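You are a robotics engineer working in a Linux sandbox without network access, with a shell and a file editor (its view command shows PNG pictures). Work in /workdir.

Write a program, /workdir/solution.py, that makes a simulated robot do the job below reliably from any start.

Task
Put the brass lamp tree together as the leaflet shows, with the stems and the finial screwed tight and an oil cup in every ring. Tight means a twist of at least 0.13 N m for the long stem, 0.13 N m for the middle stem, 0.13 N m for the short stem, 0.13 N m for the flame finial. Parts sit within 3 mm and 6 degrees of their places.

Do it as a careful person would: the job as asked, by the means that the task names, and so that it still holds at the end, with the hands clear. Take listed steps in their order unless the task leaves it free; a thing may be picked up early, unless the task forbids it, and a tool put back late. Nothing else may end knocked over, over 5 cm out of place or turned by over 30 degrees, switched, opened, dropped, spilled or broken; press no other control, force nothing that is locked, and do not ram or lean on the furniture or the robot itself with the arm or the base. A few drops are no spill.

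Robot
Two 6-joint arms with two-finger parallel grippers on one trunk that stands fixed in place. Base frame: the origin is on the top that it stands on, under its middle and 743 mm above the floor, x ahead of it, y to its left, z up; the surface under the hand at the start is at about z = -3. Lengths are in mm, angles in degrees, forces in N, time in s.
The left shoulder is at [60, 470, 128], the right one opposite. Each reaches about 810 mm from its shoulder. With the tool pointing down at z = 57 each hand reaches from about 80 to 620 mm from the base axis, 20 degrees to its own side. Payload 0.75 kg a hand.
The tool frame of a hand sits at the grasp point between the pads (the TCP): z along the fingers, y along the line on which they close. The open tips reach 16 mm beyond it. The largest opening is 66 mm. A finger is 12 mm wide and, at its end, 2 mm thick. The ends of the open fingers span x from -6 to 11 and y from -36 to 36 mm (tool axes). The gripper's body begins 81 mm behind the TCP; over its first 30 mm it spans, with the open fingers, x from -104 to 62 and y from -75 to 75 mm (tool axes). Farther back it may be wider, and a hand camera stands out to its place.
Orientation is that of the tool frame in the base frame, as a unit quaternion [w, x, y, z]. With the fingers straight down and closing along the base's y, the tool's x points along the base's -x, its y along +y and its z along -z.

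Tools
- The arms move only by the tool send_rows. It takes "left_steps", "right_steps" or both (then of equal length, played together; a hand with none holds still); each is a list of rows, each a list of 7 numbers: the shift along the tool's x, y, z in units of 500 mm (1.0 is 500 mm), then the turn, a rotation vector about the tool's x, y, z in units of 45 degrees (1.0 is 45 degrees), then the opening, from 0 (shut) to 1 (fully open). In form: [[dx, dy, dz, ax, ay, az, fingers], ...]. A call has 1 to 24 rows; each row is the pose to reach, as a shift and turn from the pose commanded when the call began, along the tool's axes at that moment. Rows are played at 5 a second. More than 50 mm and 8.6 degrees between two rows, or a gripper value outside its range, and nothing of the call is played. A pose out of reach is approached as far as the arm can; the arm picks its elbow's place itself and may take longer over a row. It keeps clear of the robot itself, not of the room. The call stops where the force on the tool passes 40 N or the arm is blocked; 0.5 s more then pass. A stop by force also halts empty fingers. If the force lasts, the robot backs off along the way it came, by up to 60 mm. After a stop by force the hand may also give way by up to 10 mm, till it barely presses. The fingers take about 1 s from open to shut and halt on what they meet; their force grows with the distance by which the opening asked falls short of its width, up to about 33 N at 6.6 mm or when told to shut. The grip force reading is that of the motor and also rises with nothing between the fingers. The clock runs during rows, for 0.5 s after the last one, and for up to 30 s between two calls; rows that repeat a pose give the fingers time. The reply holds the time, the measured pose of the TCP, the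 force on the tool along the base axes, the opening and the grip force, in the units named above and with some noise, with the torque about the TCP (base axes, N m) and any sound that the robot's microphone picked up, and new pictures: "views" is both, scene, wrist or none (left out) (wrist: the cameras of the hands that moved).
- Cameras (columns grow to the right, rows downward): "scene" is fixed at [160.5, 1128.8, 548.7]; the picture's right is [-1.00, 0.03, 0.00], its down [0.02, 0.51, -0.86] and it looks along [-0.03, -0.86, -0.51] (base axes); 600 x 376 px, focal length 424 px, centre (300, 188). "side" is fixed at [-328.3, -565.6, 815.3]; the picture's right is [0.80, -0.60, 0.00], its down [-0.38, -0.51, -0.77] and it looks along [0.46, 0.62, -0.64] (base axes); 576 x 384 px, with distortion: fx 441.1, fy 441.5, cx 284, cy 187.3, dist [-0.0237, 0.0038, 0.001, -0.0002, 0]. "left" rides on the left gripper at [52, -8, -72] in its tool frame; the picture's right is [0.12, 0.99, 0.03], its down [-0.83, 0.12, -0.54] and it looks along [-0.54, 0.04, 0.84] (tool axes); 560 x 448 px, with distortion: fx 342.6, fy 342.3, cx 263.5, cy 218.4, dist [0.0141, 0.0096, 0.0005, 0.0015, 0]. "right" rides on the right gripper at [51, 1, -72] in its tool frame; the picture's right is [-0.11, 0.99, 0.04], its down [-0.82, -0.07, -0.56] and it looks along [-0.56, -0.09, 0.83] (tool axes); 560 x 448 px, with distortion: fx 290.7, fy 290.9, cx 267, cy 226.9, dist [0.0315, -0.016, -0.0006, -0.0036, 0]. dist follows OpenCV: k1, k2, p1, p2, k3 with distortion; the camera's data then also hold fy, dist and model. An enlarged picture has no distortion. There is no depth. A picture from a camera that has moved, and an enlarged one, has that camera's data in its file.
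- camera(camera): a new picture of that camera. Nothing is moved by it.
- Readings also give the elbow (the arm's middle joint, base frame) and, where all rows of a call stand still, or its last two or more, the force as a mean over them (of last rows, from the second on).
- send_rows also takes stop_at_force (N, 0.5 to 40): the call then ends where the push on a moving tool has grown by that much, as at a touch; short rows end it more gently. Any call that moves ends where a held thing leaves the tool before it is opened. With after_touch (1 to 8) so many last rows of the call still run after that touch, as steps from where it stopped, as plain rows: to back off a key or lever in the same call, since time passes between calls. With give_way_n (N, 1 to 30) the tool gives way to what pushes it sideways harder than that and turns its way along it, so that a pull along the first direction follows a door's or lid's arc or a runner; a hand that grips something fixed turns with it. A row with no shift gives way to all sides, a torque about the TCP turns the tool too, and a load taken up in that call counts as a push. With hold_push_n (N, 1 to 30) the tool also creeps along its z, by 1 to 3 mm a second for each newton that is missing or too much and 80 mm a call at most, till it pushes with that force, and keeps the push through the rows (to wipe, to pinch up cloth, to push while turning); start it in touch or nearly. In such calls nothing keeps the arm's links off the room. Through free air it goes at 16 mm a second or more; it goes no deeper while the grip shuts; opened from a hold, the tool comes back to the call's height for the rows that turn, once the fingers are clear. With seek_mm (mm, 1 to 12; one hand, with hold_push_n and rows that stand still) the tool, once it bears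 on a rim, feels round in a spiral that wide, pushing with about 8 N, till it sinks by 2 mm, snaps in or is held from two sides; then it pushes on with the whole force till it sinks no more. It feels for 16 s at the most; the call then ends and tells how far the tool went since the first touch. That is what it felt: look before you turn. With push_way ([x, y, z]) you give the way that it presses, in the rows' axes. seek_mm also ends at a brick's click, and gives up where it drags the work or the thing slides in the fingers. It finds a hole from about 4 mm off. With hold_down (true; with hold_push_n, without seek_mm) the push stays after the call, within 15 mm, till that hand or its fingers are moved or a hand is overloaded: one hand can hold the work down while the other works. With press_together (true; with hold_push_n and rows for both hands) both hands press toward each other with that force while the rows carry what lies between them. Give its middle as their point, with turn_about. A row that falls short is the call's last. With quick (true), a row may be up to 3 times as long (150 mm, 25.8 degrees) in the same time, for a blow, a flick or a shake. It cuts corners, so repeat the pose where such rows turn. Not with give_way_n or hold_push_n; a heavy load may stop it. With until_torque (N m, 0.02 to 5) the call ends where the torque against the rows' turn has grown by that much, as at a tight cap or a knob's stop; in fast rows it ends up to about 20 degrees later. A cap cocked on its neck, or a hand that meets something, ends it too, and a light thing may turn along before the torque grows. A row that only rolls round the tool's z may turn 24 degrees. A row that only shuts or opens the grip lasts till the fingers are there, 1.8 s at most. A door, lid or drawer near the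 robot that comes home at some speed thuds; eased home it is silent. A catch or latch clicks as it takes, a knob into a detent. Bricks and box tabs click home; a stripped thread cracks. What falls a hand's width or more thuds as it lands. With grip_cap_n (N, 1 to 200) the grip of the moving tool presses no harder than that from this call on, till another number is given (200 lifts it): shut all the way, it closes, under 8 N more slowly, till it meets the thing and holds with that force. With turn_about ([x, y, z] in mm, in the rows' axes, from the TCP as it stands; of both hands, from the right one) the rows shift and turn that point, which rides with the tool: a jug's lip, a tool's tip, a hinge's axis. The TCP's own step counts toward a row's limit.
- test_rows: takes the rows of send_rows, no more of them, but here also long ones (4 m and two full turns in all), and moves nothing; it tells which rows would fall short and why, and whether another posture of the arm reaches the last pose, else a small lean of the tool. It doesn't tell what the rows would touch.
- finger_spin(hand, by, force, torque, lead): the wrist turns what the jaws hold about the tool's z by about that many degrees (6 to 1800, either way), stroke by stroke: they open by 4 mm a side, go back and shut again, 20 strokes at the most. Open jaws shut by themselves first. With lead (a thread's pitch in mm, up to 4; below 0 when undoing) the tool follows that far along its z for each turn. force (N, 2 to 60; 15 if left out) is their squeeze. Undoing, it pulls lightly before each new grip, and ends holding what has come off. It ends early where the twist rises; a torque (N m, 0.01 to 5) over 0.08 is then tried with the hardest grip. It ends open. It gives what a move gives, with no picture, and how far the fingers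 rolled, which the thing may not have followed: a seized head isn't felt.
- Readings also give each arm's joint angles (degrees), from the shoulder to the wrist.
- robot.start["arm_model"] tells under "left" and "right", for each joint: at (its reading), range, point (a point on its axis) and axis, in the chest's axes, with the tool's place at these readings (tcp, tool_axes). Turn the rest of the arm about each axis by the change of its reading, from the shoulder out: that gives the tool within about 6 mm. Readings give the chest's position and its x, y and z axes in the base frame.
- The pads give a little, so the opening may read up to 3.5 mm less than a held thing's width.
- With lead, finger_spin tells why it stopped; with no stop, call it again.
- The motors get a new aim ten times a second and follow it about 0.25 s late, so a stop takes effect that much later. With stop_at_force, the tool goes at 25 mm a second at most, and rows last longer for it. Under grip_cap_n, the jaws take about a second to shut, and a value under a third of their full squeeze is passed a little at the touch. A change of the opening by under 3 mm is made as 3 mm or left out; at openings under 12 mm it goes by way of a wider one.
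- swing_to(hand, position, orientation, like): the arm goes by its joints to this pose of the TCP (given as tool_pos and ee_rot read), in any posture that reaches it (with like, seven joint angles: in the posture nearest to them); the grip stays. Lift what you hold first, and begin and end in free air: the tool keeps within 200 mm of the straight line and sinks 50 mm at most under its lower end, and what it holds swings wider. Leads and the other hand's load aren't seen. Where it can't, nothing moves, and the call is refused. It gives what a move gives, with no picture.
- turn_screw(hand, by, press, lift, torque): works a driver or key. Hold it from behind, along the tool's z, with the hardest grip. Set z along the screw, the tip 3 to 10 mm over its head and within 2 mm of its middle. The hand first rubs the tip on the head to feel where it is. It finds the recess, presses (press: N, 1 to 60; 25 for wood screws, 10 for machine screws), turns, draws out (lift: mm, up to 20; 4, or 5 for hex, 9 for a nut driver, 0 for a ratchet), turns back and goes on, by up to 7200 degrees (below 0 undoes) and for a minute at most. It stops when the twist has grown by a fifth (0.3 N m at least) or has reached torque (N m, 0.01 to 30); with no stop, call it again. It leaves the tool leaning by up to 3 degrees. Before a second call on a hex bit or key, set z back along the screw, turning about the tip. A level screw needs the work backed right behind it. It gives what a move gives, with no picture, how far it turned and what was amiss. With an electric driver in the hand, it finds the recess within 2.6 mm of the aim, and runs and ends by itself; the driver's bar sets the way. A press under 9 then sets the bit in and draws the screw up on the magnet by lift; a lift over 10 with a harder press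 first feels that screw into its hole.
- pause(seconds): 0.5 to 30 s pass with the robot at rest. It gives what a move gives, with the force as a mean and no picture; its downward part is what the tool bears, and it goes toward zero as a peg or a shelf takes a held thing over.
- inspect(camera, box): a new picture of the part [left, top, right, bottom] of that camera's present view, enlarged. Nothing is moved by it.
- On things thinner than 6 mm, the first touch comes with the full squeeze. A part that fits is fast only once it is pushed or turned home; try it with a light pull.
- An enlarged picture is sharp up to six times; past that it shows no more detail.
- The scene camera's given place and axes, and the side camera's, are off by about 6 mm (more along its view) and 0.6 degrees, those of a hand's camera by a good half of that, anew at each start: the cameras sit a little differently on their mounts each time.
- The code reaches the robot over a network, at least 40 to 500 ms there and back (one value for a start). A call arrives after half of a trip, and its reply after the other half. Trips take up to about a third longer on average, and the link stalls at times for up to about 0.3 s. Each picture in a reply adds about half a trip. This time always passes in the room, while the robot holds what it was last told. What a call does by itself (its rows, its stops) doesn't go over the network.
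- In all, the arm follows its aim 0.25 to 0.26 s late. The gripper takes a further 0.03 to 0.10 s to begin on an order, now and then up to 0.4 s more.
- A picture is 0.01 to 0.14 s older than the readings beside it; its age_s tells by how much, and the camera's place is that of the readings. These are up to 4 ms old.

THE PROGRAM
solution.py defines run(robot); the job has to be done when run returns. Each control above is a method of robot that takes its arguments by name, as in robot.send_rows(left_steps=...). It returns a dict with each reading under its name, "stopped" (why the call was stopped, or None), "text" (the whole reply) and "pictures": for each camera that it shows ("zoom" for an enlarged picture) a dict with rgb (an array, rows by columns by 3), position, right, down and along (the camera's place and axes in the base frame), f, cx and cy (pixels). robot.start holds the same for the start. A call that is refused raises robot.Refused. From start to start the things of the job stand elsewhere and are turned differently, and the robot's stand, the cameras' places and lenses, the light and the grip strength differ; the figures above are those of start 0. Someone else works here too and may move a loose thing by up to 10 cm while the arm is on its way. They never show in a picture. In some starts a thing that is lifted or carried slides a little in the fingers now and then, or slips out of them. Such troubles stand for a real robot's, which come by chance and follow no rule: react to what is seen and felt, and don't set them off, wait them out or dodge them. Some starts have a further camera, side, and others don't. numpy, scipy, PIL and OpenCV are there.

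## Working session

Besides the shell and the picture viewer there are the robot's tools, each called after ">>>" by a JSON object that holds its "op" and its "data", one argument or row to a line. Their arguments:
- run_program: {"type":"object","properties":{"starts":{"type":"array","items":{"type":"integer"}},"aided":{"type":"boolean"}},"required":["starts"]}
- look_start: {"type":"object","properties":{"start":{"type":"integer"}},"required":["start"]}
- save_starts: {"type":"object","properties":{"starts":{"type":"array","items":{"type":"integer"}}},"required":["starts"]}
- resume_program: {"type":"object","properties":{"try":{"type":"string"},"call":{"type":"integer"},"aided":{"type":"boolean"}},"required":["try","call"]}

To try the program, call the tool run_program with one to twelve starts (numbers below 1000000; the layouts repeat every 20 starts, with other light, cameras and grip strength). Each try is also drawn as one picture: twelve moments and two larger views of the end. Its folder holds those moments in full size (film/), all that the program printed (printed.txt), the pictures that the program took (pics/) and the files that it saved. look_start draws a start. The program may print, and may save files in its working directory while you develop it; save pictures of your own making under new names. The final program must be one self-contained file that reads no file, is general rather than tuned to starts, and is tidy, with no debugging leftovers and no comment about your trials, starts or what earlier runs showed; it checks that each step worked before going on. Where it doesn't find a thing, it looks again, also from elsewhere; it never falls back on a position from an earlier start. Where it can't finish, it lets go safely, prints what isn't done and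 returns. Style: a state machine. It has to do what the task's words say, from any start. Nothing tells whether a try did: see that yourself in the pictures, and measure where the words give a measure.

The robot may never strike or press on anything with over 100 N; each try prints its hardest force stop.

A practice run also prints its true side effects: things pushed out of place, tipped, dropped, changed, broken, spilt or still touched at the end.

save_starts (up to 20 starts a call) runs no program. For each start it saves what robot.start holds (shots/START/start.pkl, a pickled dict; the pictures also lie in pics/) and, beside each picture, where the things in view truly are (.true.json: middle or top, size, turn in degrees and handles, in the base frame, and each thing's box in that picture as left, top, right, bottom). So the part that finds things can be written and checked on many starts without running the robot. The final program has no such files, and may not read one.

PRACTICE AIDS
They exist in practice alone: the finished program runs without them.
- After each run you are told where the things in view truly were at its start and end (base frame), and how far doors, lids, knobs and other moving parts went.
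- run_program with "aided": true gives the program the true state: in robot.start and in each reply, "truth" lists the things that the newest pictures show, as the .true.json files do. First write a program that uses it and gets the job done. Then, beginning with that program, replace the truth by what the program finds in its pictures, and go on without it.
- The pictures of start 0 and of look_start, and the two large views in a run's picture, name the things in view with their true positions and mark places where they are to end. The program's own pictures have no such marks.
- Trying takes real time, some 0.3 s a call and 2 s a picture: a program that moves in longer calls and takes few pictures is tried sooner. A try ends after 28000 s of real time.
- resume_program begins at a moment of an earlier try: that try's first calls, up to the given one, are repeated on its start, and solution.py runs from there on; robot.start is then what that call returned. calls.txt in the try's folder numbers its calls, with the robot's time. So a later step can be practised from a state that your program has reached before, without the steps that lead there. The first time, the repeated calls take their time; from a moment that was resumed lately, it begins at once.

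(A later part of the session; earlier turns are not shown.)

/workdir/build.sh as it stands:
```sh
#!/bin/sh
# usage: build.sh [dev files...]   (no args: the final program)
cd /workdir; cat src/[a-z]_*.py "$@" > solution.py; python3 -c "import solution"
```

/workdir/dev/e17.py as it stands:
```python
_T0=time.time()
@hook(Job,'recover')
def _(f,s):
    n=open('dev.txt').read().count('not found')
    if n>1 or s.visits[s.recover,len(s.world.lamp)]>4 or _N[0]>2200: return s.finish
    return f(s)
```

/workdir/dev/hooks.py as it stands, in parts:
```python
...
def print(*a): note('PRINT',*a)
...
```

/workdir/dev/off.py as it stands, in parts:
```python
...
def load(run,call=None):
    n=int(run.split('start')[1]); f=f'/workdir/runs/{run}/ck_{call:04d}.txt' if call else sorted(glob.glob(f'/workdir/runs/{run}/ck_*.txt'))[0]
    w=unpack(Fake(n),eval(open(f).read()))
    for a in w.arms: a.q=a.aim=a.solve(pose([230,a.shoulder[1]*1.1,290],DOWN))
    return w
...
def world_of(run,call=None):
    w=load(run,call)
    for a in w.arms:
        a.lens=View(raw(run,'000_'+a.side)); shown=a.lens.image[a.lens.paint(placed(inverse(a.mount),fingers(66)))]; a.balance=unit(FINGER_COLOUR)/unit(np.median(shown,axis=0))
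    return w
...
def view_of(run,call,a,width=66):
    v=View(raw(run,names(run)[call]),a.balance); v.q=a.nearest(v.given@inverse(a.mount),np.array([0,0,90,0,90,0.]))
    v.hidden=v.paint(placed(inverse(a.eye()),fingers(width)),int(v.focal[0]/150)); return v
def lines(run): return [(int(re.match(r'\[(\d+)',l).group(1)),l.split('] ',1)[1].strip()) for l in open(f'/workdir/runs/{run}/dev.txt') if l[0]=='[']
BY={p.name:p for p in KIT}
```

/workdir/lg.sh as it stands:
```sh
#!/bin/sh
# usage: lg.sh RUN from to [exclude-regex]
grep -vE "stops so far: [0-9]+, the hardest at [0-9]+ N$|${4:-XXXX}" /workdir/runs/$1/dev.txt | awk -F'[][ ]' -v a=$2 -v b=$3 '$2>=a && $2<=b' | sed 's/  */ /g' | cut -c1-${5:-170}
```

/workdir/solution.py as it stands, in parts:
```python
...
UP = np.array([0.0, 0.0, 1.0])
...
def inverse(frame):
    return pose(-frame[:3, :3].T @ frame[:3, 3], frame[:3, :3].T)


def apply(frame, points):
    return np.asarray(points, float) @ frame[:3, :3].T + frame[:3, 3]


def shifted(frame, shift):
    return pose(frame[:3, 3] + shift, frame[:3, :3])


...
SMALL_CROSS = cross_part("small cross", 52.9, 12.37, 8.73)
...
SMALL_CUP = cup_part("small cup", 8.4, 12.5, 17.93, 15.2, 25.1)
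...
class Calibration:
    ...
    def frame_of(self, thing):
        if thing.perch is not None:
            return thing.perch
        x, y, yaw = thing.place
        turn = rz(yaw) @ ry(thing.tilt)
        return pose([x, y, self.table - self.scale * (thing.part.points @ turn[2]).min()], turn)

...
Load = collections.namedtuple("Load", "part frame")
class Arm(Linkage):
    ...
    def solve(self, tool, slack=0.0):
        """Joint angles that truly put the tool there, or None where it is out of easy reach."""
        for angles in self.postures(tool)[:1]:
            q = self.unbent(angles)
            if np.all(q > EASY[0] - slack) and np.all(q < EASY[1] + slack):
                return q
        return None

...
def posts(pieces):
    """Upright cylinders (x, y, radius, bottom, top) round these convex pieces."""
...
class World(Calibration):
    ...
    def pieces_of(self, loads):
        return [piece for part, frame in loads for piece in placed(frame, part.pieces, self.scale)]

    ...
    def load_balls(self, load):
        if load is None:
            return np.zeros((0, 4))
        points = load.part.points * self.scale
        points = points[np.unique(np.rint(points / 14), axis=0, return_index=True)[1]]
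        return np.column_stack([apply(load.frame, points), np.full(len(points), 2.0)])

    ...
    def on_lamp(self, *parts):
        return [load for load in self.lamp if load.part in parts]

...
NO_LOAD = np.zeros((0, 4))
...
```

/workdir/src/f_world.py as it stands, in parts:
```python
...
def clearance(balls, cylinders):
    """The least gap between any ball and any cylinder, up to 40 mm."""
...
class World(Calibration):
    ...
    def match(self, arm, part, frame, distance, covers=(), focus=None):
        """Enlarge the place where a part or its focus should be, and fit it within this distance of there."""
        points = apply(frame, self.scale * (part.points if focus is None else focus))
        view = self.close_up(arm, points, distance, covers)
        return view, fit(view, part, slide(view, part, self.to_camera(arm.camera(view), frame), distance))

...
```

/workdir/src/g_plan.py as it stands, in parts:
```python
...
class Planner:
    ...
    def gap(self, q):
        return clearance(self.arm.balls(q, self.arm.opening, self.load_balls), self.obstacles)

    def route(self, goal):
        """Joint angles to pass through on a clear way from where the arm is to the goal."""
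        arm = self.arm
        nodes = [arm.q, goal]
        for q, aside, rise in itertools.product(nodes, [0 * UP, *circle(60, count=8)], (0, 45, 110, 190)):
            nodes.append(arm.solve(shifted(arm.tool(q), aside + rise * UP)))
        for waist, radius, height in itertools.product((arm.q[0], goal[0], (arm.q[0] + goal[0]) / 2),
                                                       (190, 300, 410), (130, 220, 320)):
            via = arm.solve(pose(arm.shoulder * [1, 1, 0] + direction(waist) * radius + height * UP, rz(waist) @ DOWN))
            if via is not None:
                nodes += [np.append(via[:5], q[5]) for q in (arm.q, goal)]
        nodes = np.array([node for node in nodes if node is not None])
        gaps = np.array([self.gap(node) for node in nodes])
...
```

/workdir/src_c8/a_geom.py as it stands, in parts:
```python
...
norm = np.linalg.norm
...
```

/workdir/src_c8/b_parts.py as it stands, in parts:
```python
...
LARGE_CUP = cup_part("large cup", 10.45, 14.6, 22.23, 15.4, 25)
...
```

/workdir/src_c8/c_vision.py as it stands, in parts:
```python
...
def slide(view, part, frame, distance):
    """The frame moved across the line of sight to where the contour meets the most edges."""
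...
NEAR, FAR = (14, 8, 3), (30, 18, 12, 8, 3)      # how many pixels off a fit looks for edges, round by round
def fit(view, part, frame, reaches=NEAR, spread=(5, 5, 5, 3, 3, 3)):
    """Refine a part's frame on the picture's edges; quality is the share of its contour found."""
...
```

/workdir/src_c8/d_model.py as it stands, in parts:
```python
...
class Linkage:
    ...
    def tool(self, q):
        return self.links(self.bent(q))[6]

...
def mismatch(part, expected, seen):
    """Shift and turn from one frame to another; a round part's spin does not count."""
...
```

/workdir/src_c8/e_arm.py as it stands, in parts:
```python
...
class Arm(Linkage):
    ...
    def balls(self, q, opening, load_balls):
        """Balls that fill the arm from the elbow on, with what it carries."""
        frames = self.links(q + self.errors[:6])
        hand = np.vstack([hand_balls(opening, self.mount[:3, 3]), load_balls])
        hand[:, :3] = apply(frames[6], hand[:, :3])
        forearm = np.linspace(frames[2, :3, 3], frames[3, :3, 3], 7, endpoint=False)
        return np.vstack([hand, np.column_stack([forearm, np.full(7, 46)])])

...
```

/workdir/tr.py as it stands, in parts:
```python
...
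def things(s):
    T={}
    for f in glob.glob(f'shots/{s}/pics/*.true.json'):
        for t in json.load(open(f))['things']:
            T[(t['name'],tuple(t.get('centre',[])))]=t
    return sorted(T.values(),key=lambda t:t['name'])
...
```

```bash
cd /workdir && sed -i 's/itertools.product(nodes, \[0 \* UP/itertools.product((arm.q, goal), [0 * UP/' src/g_plan.py && cd dev && cat > zz.py <<'E'
from off import *
w=load('036_start156')
for seed,tag,side,err,q0,q1,op,lb,ob,site in pickle.load(open('/tmp/sh/r024.pkl','rb')):
    if tag=='to finial':
        a=w.arms[side=='right']; a.errors[:]=err; a.q=q0; a.opening=op; p=Planner(w,a,ob.astype(float)); p.load_balls=lb
        r=[q0,*p.route(q1)]; X=np.vstack([np.linspace(x,y,40) for x,y in zip(r,r[1:])]); g=[p.gap(x) for x in X]; x=X[np.argmin(g)]; B=a.balls(x,op,lb)
        print(side,[a.tool(y)[:3,3].round() for y in r],min(g),a.tool(x)[:3,3],ob[np.argmin([clearance(B,o[None]) for o in ob])],B[np.argmin([clearance(b[None],ob) for b in B])],q0,q1)
run='036_start156'; w=world_of(run,552); a=w.arms[1]
R={r[0]:r for r in pickle.load(open(f'../runs/{run}/matches.pkl','rb'))}
for c in (554,559,565):
    v=view_of(run,c,a); f=slide(v,LARGE_CUP,R[c][2],14)
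    print(c,R[c][4],mismatch(LARGE_CUP,R[c][2],R[c][3]),[(round(m.quality,2),mismatch(LARGE_CUP,R[c][2],m.frame)) for m in (fit(v,LARGE_CUP,f),fit(v,LARGE_CUP,f,FAR),fit(v,LARGE_CUP,R[c][3]),fit(v,LARGE_CUP,R[c][2]))])
E
python3 zz.py; cd ..; python3 mont.py /tmp/a.jpg 2 0.6 runs/036_start156/map.png runs/036_start157/map.png
```

```text
right [array([ 230., -517.,  290.]), array([398., -94.,  62.])] 36.429561867570044 [ 416.5 -135.5   92.9] [ 520. -120.   10.  -50.  240.] [ 458.8 -143.1  162.1   19. ] [-15.  -32.8 107.7  -3.3 107.7 -17.5] [  48.5   34.2   71.4   -3.3   77.  -148.8]
right [array([ 381., -198.,   62.]), array([ 382., -178.,   95.]), array([ 382., -238.,   50.])] 36.563494227521296 [ 370.4 -191.8   62.5] [ 380.8 -197.5   12.   -10.1   12.5] [ 403.8 -191.3   51.3    4. ] [ 40.7  18.5  97.4  -3.3  66.6 -54. ] [  18.    12.8  120.    51.1   52.4 -114.4]
left [array([230., 517., 290.]), array([ 90.,  61., 320.]), array([100., -80.,  60.])] -1.2027311762342379 [ 94.9  -5.2 235.6] [-15.   0.  30. -50. 900.] [ 35.6   4.2 325.9  22. ] [ 15.5 -32.8 107.4  -2.2 105.4  16.6] [-85.8  45.1  51.9  -2.2  82.9  10.3]
554 0.5666918530179067 [-0.4  2.2  6.2 -2.4  0.4  0.2] [(0.57, array([-0.4,  2.2,  6.2, -2.4,  0.4,  0.2])), (0.75, array([ 0.3,  2.5,  0.1, -0.7,  1.4,  1. ])), (0.74, array([ 0.4,  2.5,  0.2, -0.7,  1.5,  1.1])), (0.74, array([ 0.4,  2.5,  0.1, -0.6,  1.5,  1.1]))]
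559 0.6144513141189263 [-0.9 -0.9  4.1  1.4  0.   0.1] [(0.61, array([-0.9, -0.9,  4.1,  1.4,  0. ,  0.1])), (0.6, array([-1.1, -0.9,  4.2,  1.3, -0.3, -0.2])), (0.61, array([-0.9, -0.9,  4.1,  1.5,  0. ,  0.1])), (0.6, array([ 0.3,  0.9,  1.9, -2.7,  1.4,  0.9]))]
565 0.8858130207147092 [ 0.4  1.7 -0.9 -0.6  0.9  0.6] [(0.89, array([ 0.4,  1.7, -0.9, -0.6,  0.9,  0.6])), (0.89, array([ 0.4,  1.7, -0.9, -0.6,  0.8,  0.6])), (0.89, array([ 0.4,  1.7, -0.9, -0.6,  0.9,  0.6])), (0.89, array([ 0.4,  1.7, -0.9, -0.5,  0.8,  0.6]))]
```

View /tmp/a.jpg

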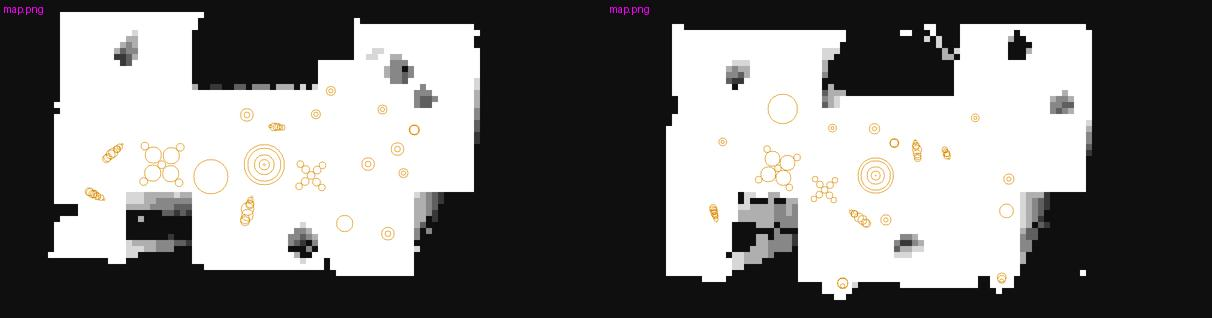

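```bash
cd /workdir/dev && cat > zz.py <<'E'
from off import *
import collections
Q=collections.defaultdict(list); out=[]
for d in sorted(glob.glob('../runs/0[23]*_start*')):
    run=d.split('/')[-1]
    if run<'028' or not os.path.exists(d+'/dev.txt'): continue
    L=[x for x in lines(run) if 'move' not in x[1]]
    for (c,l),(c2,l2) in zip(L,L[1:]):
        m=re.match(r'match \w+ (.*?) (\d\.\d\d) at \[(.*?)\] off \[(.*?)\]',l2)
        if l.startswith('PICK') and m:
            q=float(m[2]); Q[m[1]].append(q)
            if 0.33<q<0.68: out.append('%s/%s %d %s %.2f d%.0f'%(run[:3],run[9:],c2,m[1],q,norm(np.array(m[4].split(),float)[:2])))
print('; '.join(out)); print({k:(len(v),np.percentile([x for x in v if x>0.5],[2,10,50]).round(2).tolist()) for k,v in Q.items()})
E
python3 zz.py
```

```text
028/102 565 small cross 0.38 d9; 029/105 803 small cup 0.53 d9; 029/105 809 small cup 0.66 d11; 029/105 928 small cup 0.61 d2; 029/105 1317 finial 0.65 d1; 029/105 1333 finial 0.67 d0; 029/111 519 large cup 0.60 d8; 029/111 532 large cup 0.50 d6; 029/113 435 large cup 0.66 d4; 029/114 995 short stem 0.67 d1; 029/115 106 middle stem 0.67 d1; 029/115 514 large cup 0.67 d14; 029/118 572 large cup 0.57 d6; 029/118 580 large cup 0.49 d3; 029/119 1584 finial 0.56 d1; 030/122 1214 finial 0.52 d7; 030/129 836 short stem 0.67 d0; 031/121 447 drip dish 0.36 d5; 031/130 1141 finial 0.34 d2; 036/142 455 large cross 0.34 d20; 036/148 601 large cup 0.37 d9; 036/150 868 small cup 0.67 d1; 036/156 554 large cup 0.57 d5; 036/156 559 large cup 0.61 d2
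{'drip dish': (78, [0.71, 0.8, 0.94]), 'collar': (62, [0.84, 0.87, 0.93]), 'long stem': (131, [0.76, 0.82, 0.89]), 'large cross': (56, [0.84, 0.86, 0.91]), 'large cup': (255, [0.67, 0.78, 0.96]), 'middle stem': (130, [0.69, 0.75, 0.9]), 'small cross': (58, [0.8, 0.84, 0.9]), 'small cup': (197, [0.71, 0.8, 0.95]), 'foot': (19, [0.95, 0.96, 0.97]), 'finial': (84, [0.61, 0.74, 0.91]), 'short stem': (82, [0.68, 0.7, 0.87]), 'crown dish': (42, [0.86, 0.88, 0.91])}
```

```bash
cd /workdir && ./lg.sh 036_start145 738 761 "in hand|TRUTH|CHECKP" 175 | sed 's/dq \[[^]]*\]//; s/ F \[.*//' | grep -v "^.75[3-7]"
```

```text
[738 t1160] match left small cross 0.67 at [160.7 -72.5 39.6] off [-0.8 -0.8 1.4 -1.9 2.4 0.1]
[739 t1166] move l 2 [287.1 101.6 253.6] err [-0.6 1.5 2.7] 
[740 t1166] match left small cross 0.83 at [282.3 105.9 239.9] off [ 0.8 -0.2 -0.1 -0.1 -0.4 -0.1]
[741 t1166] match left small cross 0.64 at [283.1 105.7 239.8] off [-0.9 0.5 1.5 0.9 1.9 0. ]
[742 t1166] match left middle stem 0.90 at [270.9 113.3 140.6] off [-1.6 -1.1 2.1 0.1 0.6 -0. ]
[743 t1168] move l 2 [273.5 109.4 250.6] err [-0.2 -0.9 -1.4] 
[744 t1170] move l 1 [273.5 109.4 239. ] err [-0.1 -0.2 -0. ] 
[745 t1174] move l 1 [273.7 108.8 223.8] err [ 0.3 -0. -0.6] 
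[745 t1174] PRESS small cross rise 25.4 [-0.1 -0.2 25.3] -> [0. 0. 9.8]
[746 t1176] move l 1 [273.5 109.4 210.6] err [0.1 0.3 3.3] 
[748 t1180] move l 4 [272.9 110.6 264. ] err [ 1.4 -0.4 2.3] 
[749 t1181] STATE check
[750 t1181] match left small cross 0.82 at [269.4 112.2 197.1] off [0.7 0.3 0.3 0.1 0.3 0.2]
[750 t1181] PICK left small cup 0 [301.7 -39.6 49.9] cost 13.15 leans 10 10 to [261.5 164.2 200.4] FINAL
[751 t1187] move l 2 [294.6 -38.9 80.4] err [-1.9 3.3 -2. ] 
[752 t1187] match left small cup 0.99 at [301.7 -39.6 -0.2] off [ 0. -0.8 -0.7 0.2 0.4 -0. ]
[758 t1198] match left small cup 0.91 at [301.9 -39.9 42.8] off [-0.2 -1.1 0.9 0.3 0.1 -0. ]
[759 t1202] move l 2 [254.7 149.4 272.9] err [-3.3 0.3 -0.3] 
[760 t1202] match left small cup 0.83 at [250.9 151.3 242. ] off [ 0.5 -0.1 -0.4 -0.4 0.2 -0. ]
[761 t1202] match left small cross 0.14 at [269.4 112.2 197.1] off [-7.1 -0.9 -2.4 -1.5 -0.2 0.4]
[761 t1202] PRINT Trouble: the lamp is not where it was
[761 t1202] STATE recover
```

```bash
cd /workdir && cat src_c8/[a-z]_*.py dev/hooks.py dev/e17.py > solution.py && cd dev && cat > zz.py <<'E'
from off import *
run='036_start145'; w=world_of(run,750); a=w.arms[0]
Q={c:view_of(run,c,a).q for c in (750,752,758,760)}
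t=[t for t in w.things if t.part is SMALL_CUP and abs(t.place[1]+39)<3][0]; F=w.frame_of(t)
ob=posts(w.pieces_of(w.on_lamp(SMALL_CROSS)))
def near(q,op,lb):
    B=a.balls(q,op,lb); g=[clearance(b[None],ob) for b in B]; k=np.argmin(g); return '%.0f b%d %s'%(g[k],k,apply(inverse(a.tool(q)),B[k,:3]).round())
def walk(path,op,lb):
    for p,q in zip(path,path[1:]):
        for s in np.linspace(0,1,9):
            x=p+s*(q-p)
            if near(x,op,lb)[:2]!='40': print('  ',a.tool(x)[:3,3].round(),near(x,op,lb))
a.q=Q[750]; a.opening=66; walk([a.q,*Planner(w,a).route(Q[752])],66,NO_LOAD); w.things.remove(t)
low=a.solve(shifted(a.tool(Q[758]),-44*UP)); a.load=Load(SMALL_CUP,inverse(a.tool(low))@F); lb=w.load_balls(a.load); a.opening=0
print('lift',low,near(low,34,lb),near(Q[758],34,lb)); a.q=Q[758]; r=Planner(w,a).route(Q[760]); walk([a.q,*r],34,lb)
E
python3 zz.py; cd ..; ./build.sh dev/hooks.py dev/e17.py; ./lg.sh 036_start145 753 757
```

```text
   [244.  27. 236.] 21 b1 [ 3. 34.  5.]
   [255.  10. 206.] 1 b3 [ 2. 36. -4.]
   [266.  -5. 175.] -0 b9 [  8.  43. -29.]
   [276. -18. 143.] 4 b17 [ 18.  47. -72.]
   [285. -29. 110.] -4 b22 [ -1.  60. -94.]
   [293. -38.  77.] 16 b22 [ -1.  60. -94.]
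lift [-68.2  46.8  55.    8.4  71.3 -66.4] 6 b57 [  51.  112. -241.] 23 b22 [ -1.  60. -95.]
   [304. -44.  74.] 23 b22 [ -1.  60. -95.]
   [306. -29. 119.] 5 b22 [ -1.  60. -94.]
   [305. -11. 162.] 15 b13 [ 11.  32. -49.]
   [302.  10. 205.] 22 b45 [12. 19. -2.]
   [296.  33. 245.] 14 b33 [15.  1. 23.]
   [249. 148. 272.] 35 b43 [11. 12. 26.]
[753 t1190] move l 3 [300.7 -40.3 46.5] err [ 1.4 -2. 2.3] dq [ 0.07 -0.1 -0.23 -0.03 -0.37 0.02] F [-0.1, 1.0, 3.3] w 52.10
[754 t1191] move l 1 [300.5 -40.3 48.4] err [ 0.3 0.1 -0.2] dq [ 0. 0.3 -0.52 0.06 0.54 0.2 ] F [-3.8, 8.5, -1.8] w 52.10
[755 t1193] move l 2 [303.5 -40.6 30.7] err [-0.4 -1. 0.7] dq [-0.08 0.18 -0.46 0.02 0.32 0.04] F [-0.1, -1.7, 4.2] w 52.10
[757 t1198] move l 3 [303.7 -41.7 75.7] err [ 0.2 0.5 -1.6] dq [ 0.11 0.04 0.2 -0.22 -0.14 -0.1 ] F [0.9, -2.7, -6.8] w 34.00
```

```bash
cd /workdir/dev && python3 zz.py
```

```text
   [246.   0. 231.] 25 b1 [ 3. 34.  5.]
   [249. -19. 202.] 26 b5 [  1.  39. -15.]
   [251. -37. 172.] 31 b11 [-13.  48. -49.]
   [252. -53. 141.] 33 b22 [ -0.  61. -94.]
   [251. -81.  77.] 31 b34 [  62.  161. -209.]
   [251. -81.  77.] 31 b34 [  62.  161. -209.]
   [256. -76.  77.] 32 b34 [  64.  160. -212.]
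   [262. -71.  77.] 32 b34 [  65.  159. -215.]
   [268. -66.  77.] 33 b34 [  66.  158. -218.]
   [273. -61.  77.] 35 b22 [ -1.  60. -95.]
   [278. -56.  77.] 29 b22 [ -1.  60. -95.]
   [283. -50.  77.] 24 b22 [ -1.  60. -94.]
   [288. -44.  77.] 20 b22 [ -1.  60. -94.]
   [293. -38.  77.] 16 b22 [ -1.  60. -94.]
lift [-68.2  46.8  55.    8.4  71.3 -66.4] 6 b57 [  51.  112. -241.] 23 b22 [ -1.  60. -95.]
   [304. -44.  74.] 23 b22 [ -1.  60. -95.]
   [300. -50.  74.] 27 b22 [ -1.  60. -95.]
   [295. -56.  74.] 31 b22 [ -1.  60. -95.]
   [290. -62.  74.] 29 b56 [  70.  156. -224.]
   [284. -67.  74.] 26 b56 [  69.  157. -220.]
   [279. -72.  74.] 24 b56 [  68.  158. -217.]
   [273. -77.  74.] 23 b56 [  66.  159. -214.]
   [268. -82.  74.] 22 b56 [  65.  159. -210.]
   [262. -86.  74.] 21 b56 [  63.  160. -207.]
   [262. -86.  74.] 21 b56 [  63.  160. -207.]
   [266. -72. 110.] 37 b22 [ -1.  60. -95.]
   [269. -55. 146.] 31 b22 [ -0.  60. -95.]
   [271. -35. 179.] 36 b13 [ 12.  32. -50.]
   [270. -14. 211.] 35 b9 [  8.  27. -29.]
   [268.  10. 241.] 25 b43 [11. 12. 24.]
   [264.  35. 269.] 34 b43 [11. 12. 24.]
   [249. 148. 272.] 35 b43 [11. 12. 26.]
```

```bash
cd /workdir && wc -l src/*.py && cat build.sh && cat src/i_job.py
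```

```text
   113 src/a_geom.py
   113 src/b_parts.py
   190 src/c_vision.py
   204 src/d_model.py
   166 src/e_arm.py
   370 src/f_world.py
   282 src/g_plan.py
   344 src/h_hand.py
   308 src/i_job.py
  2090 total
#!/bin/sh
# usage: build.sh [dev files...]   (no args: the final program)
cd /workdir; cat src/[a-z]_*.py "$@" > solution.py; python3 -c "import solution"
# --------------------------------------------------------------------------------------
# The job: each state does its work and returns the next state
# --------------------------------------------------------------------------------------

# Points on the left half of the table whose views cover it; the right half mirrors them.
SURVEY = [(280, 110), (480, 110), (80, 130), (120, 290), (300, 370), (500, 370), (470, 630), (270, 620), (90, 670)]
PATIENCE = 12   # how often a state may come round for one part before the job is given up


class Job:
    def __init__(self, robot):
        self.robot, self.world = robot, World(robot)
        self.hands = [Hand(self.world, arm) for arm in self.world.arms]
        self.hand = self.hands[0]
        self.move = NO_MOVE
        self.tight = set()
        self.clue = np.array([250.0, 0.0])      # where a missing part is most likely to be
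        self.sides = itertools.count(0, 100)    # every new look is from another side
        self.visits = collections.Counter()     # how often each state has been entered at each step

    def run(self):
        state = self.survey
        while state:
            visit = state, len(self.world.lamp)
            self.visits[visit] += 1
            try:
                state = state() if self.visits[visit] <= PATIENCE else self.finish()
            except (Trouble, self.robot.Refused) as trouble:
                print("Trouble:", trouble)
                state = self.recover

    def use(self, arm):
        """Work with this arm, the other one out of its way."""
        if arm is None:
            raise Trouble("no arm can make the next move")
        for hand in self.hands:
            if hand.arm is not arm:
                self.hand = hand
                hand.park()
        self.hand = self.hands[self.world.arms.index(arm)]
        return self.hand

    def look(self, point, distance, side=None, steepness=78):
        """Bring the camera that has the better view to bear on a point; tells whether one can."""
        side = next(self.sides) if side is None else side
        views = {arm: Planner(self.world, arm).viewpoint(np.asarray(point, float), distance, side, steepness)
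                 for arm in self.world.arms}
        arm = min(views, key=lambda each: views[each].cost + 15 * (each is not self.hand.arm))
        if views[arm].frame is not None:
            self.use(arm).travel(views[arm].frame)
        return views[arm].frame is not None

    # Finding the parts

    def survey(self):
        for arm in self.world.arms:
            arm.line(pose([*arm.here()[:2, 3] * [0.9, 1] + [0, arm.shoulder[1] / 12], 290], DOWN), 30)
        for arm in self.world.arms:
            for k, (x, y) in enumerate(SURVEY):
                point = np.array([x, y * np.sign(arm.shoulder[1]), 0])
                tool = Planner(self.world, arm).viewpoint(point, 400, 130 * k, 78).frame
                if tool is not None:
                    self.use(arm).travel(tool)
                    self.world.scan(arm, repeats=2)
        return self.search

    def search(self):
        """Look for the parts that are not accounted for: where there was doubt, on the lamp, and everywhere."""
        world, cleared = self.world, [(0, 0)]
        self.clear_up_doubts(cleared)
        if world.lamp and norm(self.clue - world.site) < 130:
            self.search_lamp(cleared)
        grid = [np.array([x, side * y, 0]) for side in (1, -1) for x, y in SURVEY]
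        for point in sorted(grid, key=lambda spot: norm(spot[:2] - self.clue)):
            if world.missing() and self.look(point, 330):
                world.scan(self.hand.arm)
                self.clear_up_doubts(cleared)
        if world.lamp:
            self.search_lamp(cleared)
        if world.missing():
            raise Trouble("not found: " + ", ".join(part.name for part in world.missing()))
        world.doubts = []
        return self.choose if world.lamp else self.choose_site

    def clear_up_doubts(self, cleared):
        """Look closely at the brass that has not been recognised."""
        world = self.world
        while world.missing() and len(cleared) < 25:
            known = np.array([thing.place[:2] for thing in world.things] + cleared)
            world.doubts = [spot for spot in world.doubts if norm(known - spot[:2], axis=1).min() > 25]
            if not world.doubts:
                return
            point = min(world.doubts, key=lambda spot: norm(spot[:2] - self.clue))
            cleared.append(point[:2])
            if self.look(point, 300):
                world.scan(self.hand.arm, repeats=int(world.site is None), thorough=world.site is not None)

    def search_lamp(self, cleared):
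        """Look in between the arms of the large cross: in the drip dish, on the foot and on the crosses."""
        world = self.world
        first = sum(heading(cross.frame[:3, 0]) for cross in world.on_lamp(LARGE_CROSS)) + 45
        storeys = [[(30, world.table + 60), (70, world.table + 22)]]
        storeys += [[(40, cross.frame[2, 3] + 25)] for cross in world.on_lamp(*TIERS)]
        for storey, side in itertools.product(storeys[::-1], first + np.arange(0, 360, 90)):
            nooks = [[*(world.site + radius * direction(side)[:2]), height] for radius, height in storey]
            if world.missing() and self.look(nooks[0], 240, side, steepness=50):
                world.scan(self.hand.arm, thorough=storey is storeys[0])
                any(world.hunt(self.hand.arm, part, point) for part in world.missing()[:1] for point in nooks)
        self.clear_up_doubts(cleared)

    # Getting the foot to where the lamp can be built

    def choose_site(self):
        """The lamp stays where its foot is, unless no arm would reach its top there."""
        world = self.world
        world.map_ground()
        foot = next(thing for thing in world.things if thing.part is FOOT)
        arm = world.nearest_arm(foot.place)
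        for side in (0, 120, 240):
            tool = Planner(world, arm).viewpoint(np.append(foot.place[:2], 30), 220, side, 78).frame
            if tool is not None:
                self.use(arm).travel(tool)
                self.hand.measure(foot)
        world.site = best_site(world, foot)
        if norm(world.site - foot.place[:2]) > 1:
            return self.clear_way
        world.things.remove(foot)
        world.lamp.append(Load(FOOT, world.frame_of(foot)))
        return self.choose

    def clear_way(self):
        world = self.world
        foot = next(thing for thing in world.things if thing.part is FOOT)
        for thing in in_the_way(world, foot, world.site):
            self.move = Errand(world, thing).aside()
            return self.pick
        goal = shifted(world.frame_of(foot), [*(world.site - foot.place[:2]), 0])
        self.move = Errand(world, foot).move(foot, [Choice(0, goal)])
        return self.drag

    def drag(self):
        self.use(self.move.arm).drag(self.move)
        return self.choose_site

    # Building

    def choose(self):
        """Find the next move towards the leaflet's next step."""
        world = self.world
        if not world.lamp:
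            return self.clear_way
        if world.top().part in SCREWED.keys() - self.tight:
            return self.resume_screwing
        if not world.to_go():
            return self.finish
        part = world.to_go()[0]
        for thing in world.things if part in (DISH, LARGE_CROSS) else ():
            if thing.part is not part and norm(thing.place[:2] - world.site) < 240:
                self.move = Errand(world, thing).before_it_is_shut_in()
                if self.move.arm:
                    return self.pick
        things = [thing for thing in world.things if thing.part is part]
        if part in SCREWED and any(not thing.tilt and norm(thing.place[:2] - world.site) < 5 for thing in things):
            world.things.remove(things[0])      # it has stayed on its stud
            world.lamp.append(Load(part, world.seats(part)[0]))
            return self.resume_screwing
        self.move = cheapest([NO_MOVE] + [Errand(world, thing).towards(world.seats(part)) for thing in things])
        if self.move.arm:
            return self.pick
        for thing in things:    # they may not lie as they seemed to
            world.things.remove(thing)
            world.doubts.append(np.append(thing.place[:2], 0))
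        return self.search

    def pick(self):
        move = self.move
        hand = self.use(move.arm)
        if move.final and move.thing.part is DISH:      # the dish will hide the foot from this hand
            hand.travel(move.target @ move.grasp @ BACK_OFF @ BACK_OFF)
            hand.locate(self.world.top())
        hand.pick(move)
        return self.put_on if move.final else self.put_down

    def put_down(self):
        self.hand.set_down(self.move.target)
        return self.choose

    def put_on(self):
        hand, part, target = self.hand, self.move.thing.part, self.move.target
        if part in SCREWED:     # begin with the wrist rolled far back
            q = hand.arm.reach(hand.holding(target, HOVER))
            hand.put_on(target @ pose(rotation=rz(q[5] + (120 if q[4] > 100 else 145))))
            hand.run_down(quick_strokes=5 if part is FINIAL else 2)
            return self.tighten
        hand.put_on(target)
        hand.withdraw()
        return self.check

    def over_the_top(self):
        """Bring the nearer hand over the lamp's top part."""
        world = self.world
        part, frame = world.top()
        hand = self.use(world.nearest_arm(world.site))
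        turn = rz(heading(world.site - hand.arm.shoulder[:2])) @ DOWN
        hand.travel(pose(apply(frame, (part.height * world.scale + 30) * UP), turn))
        return hand

    def resume_screwing(self):
        self.over_the_top().run_down(quick_strokes=0)
        return self.tighten

    def tighten(self):
        self.hand.tighten()
        self.tight.add(self.world.top().part)
        self.hand.withdraw()
        return self.check

    def check(self):
        """See that the last part sits where it should; look again from elsewhere before doubting it."""
        world, load, found = self.world, self.world.lamp[-1], None
        twice_tight = load.part in self.tight and self.visits[self.tighten, len(world.lamp)] > 1
        for again in range(3):
            if again:
                self.look(load.frame[:3, 3], 170, steepness=60)
            frame = self.hand.see_on_lamp(load, 12, [10] * 6)
            if twice_tight or (frame is not None and (frame - load.frame)[2, 3] < 3.5 and slant(frame) < 5.5):
                tier_is_full = load.part is SMALL_CUP and SMALL_CUP not in world.to_go()
                return self.inspect if tier_is_full or load.part in (MIDDLE_STEM, SHORT_STEM, FINIAL) else self.choose
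            found = frame if found is None else found
        if load.part in self.tight:
            self.tight.remove(load.part)
        else:
            world.take_off(load)
            world.things += [] if found is None else [thing_at(load.part, found, perched=True)]
        raise Trouble(f"the {load.part.name} is not seated")

    def inspect(self):
        """Look at the lamp from above: where it stands, how its crosses are turned, whether the cups are in."""
        world = self.world
        crosses = [cross for cross in TIERS if world.on_lamp(cross)]
        cups = [cup for cross in crosses for cup in world.on_lamp(TIERS[cross])]
        seen = np.zeros(len(cups), bool)
        for distance in (300, 260, 220, 280):
            if self.look(world.on_lamp(FOOT, *crosses)[-1].frame[:3, 3], distance):
                self.hand.find_lamp()
                seen |= np.array([shows for cross in crosses for shows in self.hand.see_cups(cross)], bool)
                if seen.all():
                    break
        for cup in itertools.compress(cups, ~seen):
            world.take_off(cup)
        if world.to_go()[:1] in ([SHORT_STEM], [CROWN]):
            state, leeway, tries = (self.loosen, 2.5, 2) if SHORT_STEM in self.tight else (self.stagger, 1.3, 5)
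            if abs(self.swing()) > leeway and self.visits[state, len(world.lamp)] < tries:
                return state
        return self.search

    def swing(self):
        """The turn that the small cross needs, allowing for what the screwing still to come will do to it."""
        return self.world.stagger_error() + DRAG * len({SHORT_STEM, FINIAL} - self.tight)

    def loosen(self):
        """The short stem has taken the small cross too far along: undo it a little."""
        self.tight.remove(SHORT_STEM)
        self.over_the_top().loosen()
        return self.inspect

    def stagger(self):
        """Bring the arms of the small cross midway between those of the large one."""
        world, moves = self.world, []
        angle = np.clip(self.swing(), -20, 20)
        for (part, frame), goal in zip(world.tier(SMALL_CROSS)[1:], world.tier(SMALL_CROSS, angle)[1:]):
            cup = Thing(part, 0, frame[:3, 3], perch=frame)
            moves.append(Errand(world, cup).move(cup, [Choice(0, goal.frame)]))
        move = cheapest(moves)
        hand = self.use(move.arm)
        world.things.append(move.thing)
        hand.swing_tier(move)
        world.turn_tier(SMALL_CROSS, angle)
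        return self.inspect

    def recover(self):
        """Get the hand free, then find out how things stand."""
        world, arm = self.world, self.hand.arm
        self.clue = arm.here()[:2, 3]
        world.doubts.append(np.append(self.clue, 0))
        arm.shunned.append(arm.goal)
        self.hand.get_free()
        if world.lamp and world.top().part in SCREWED.keys() - self.tight:
            self.look(world.top().frame[:3, 3], 170, steepness=60)
            if self.hand.see_on_lamp(world.top(), 12) is None:
                world.take_off(world.top())
        return self.inspect if world.lamp and norm(self.clue - world.site) < 250 else self.search

    def finish(self):
        for hand in self.hands:
            for step in (hand.get_free, hand.park):
                with contextlib.suppress(Trouble, self.robot.Refused):
                    step()
        loose = [load.part for load in self.world.on_lamp(*SCREWED) if load.part not in self.tight]
        undone = [f"{part.name} not tight" for part in loose]
        undone += [f"{count} x {part.name} not on" for part, count in collections.Counter(self.world.to_go()).items()]
        if self.world.on_lamp(SMALL_CROSS) and abs(self.world.stagger_error()) > 6:
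            undone.append("small cross not midway between the arms of the large one")
        print("Not done: " + ", ".join(undone) if undone else "The lamp is together.")


def run(robot):
    Job(robot).run()
```

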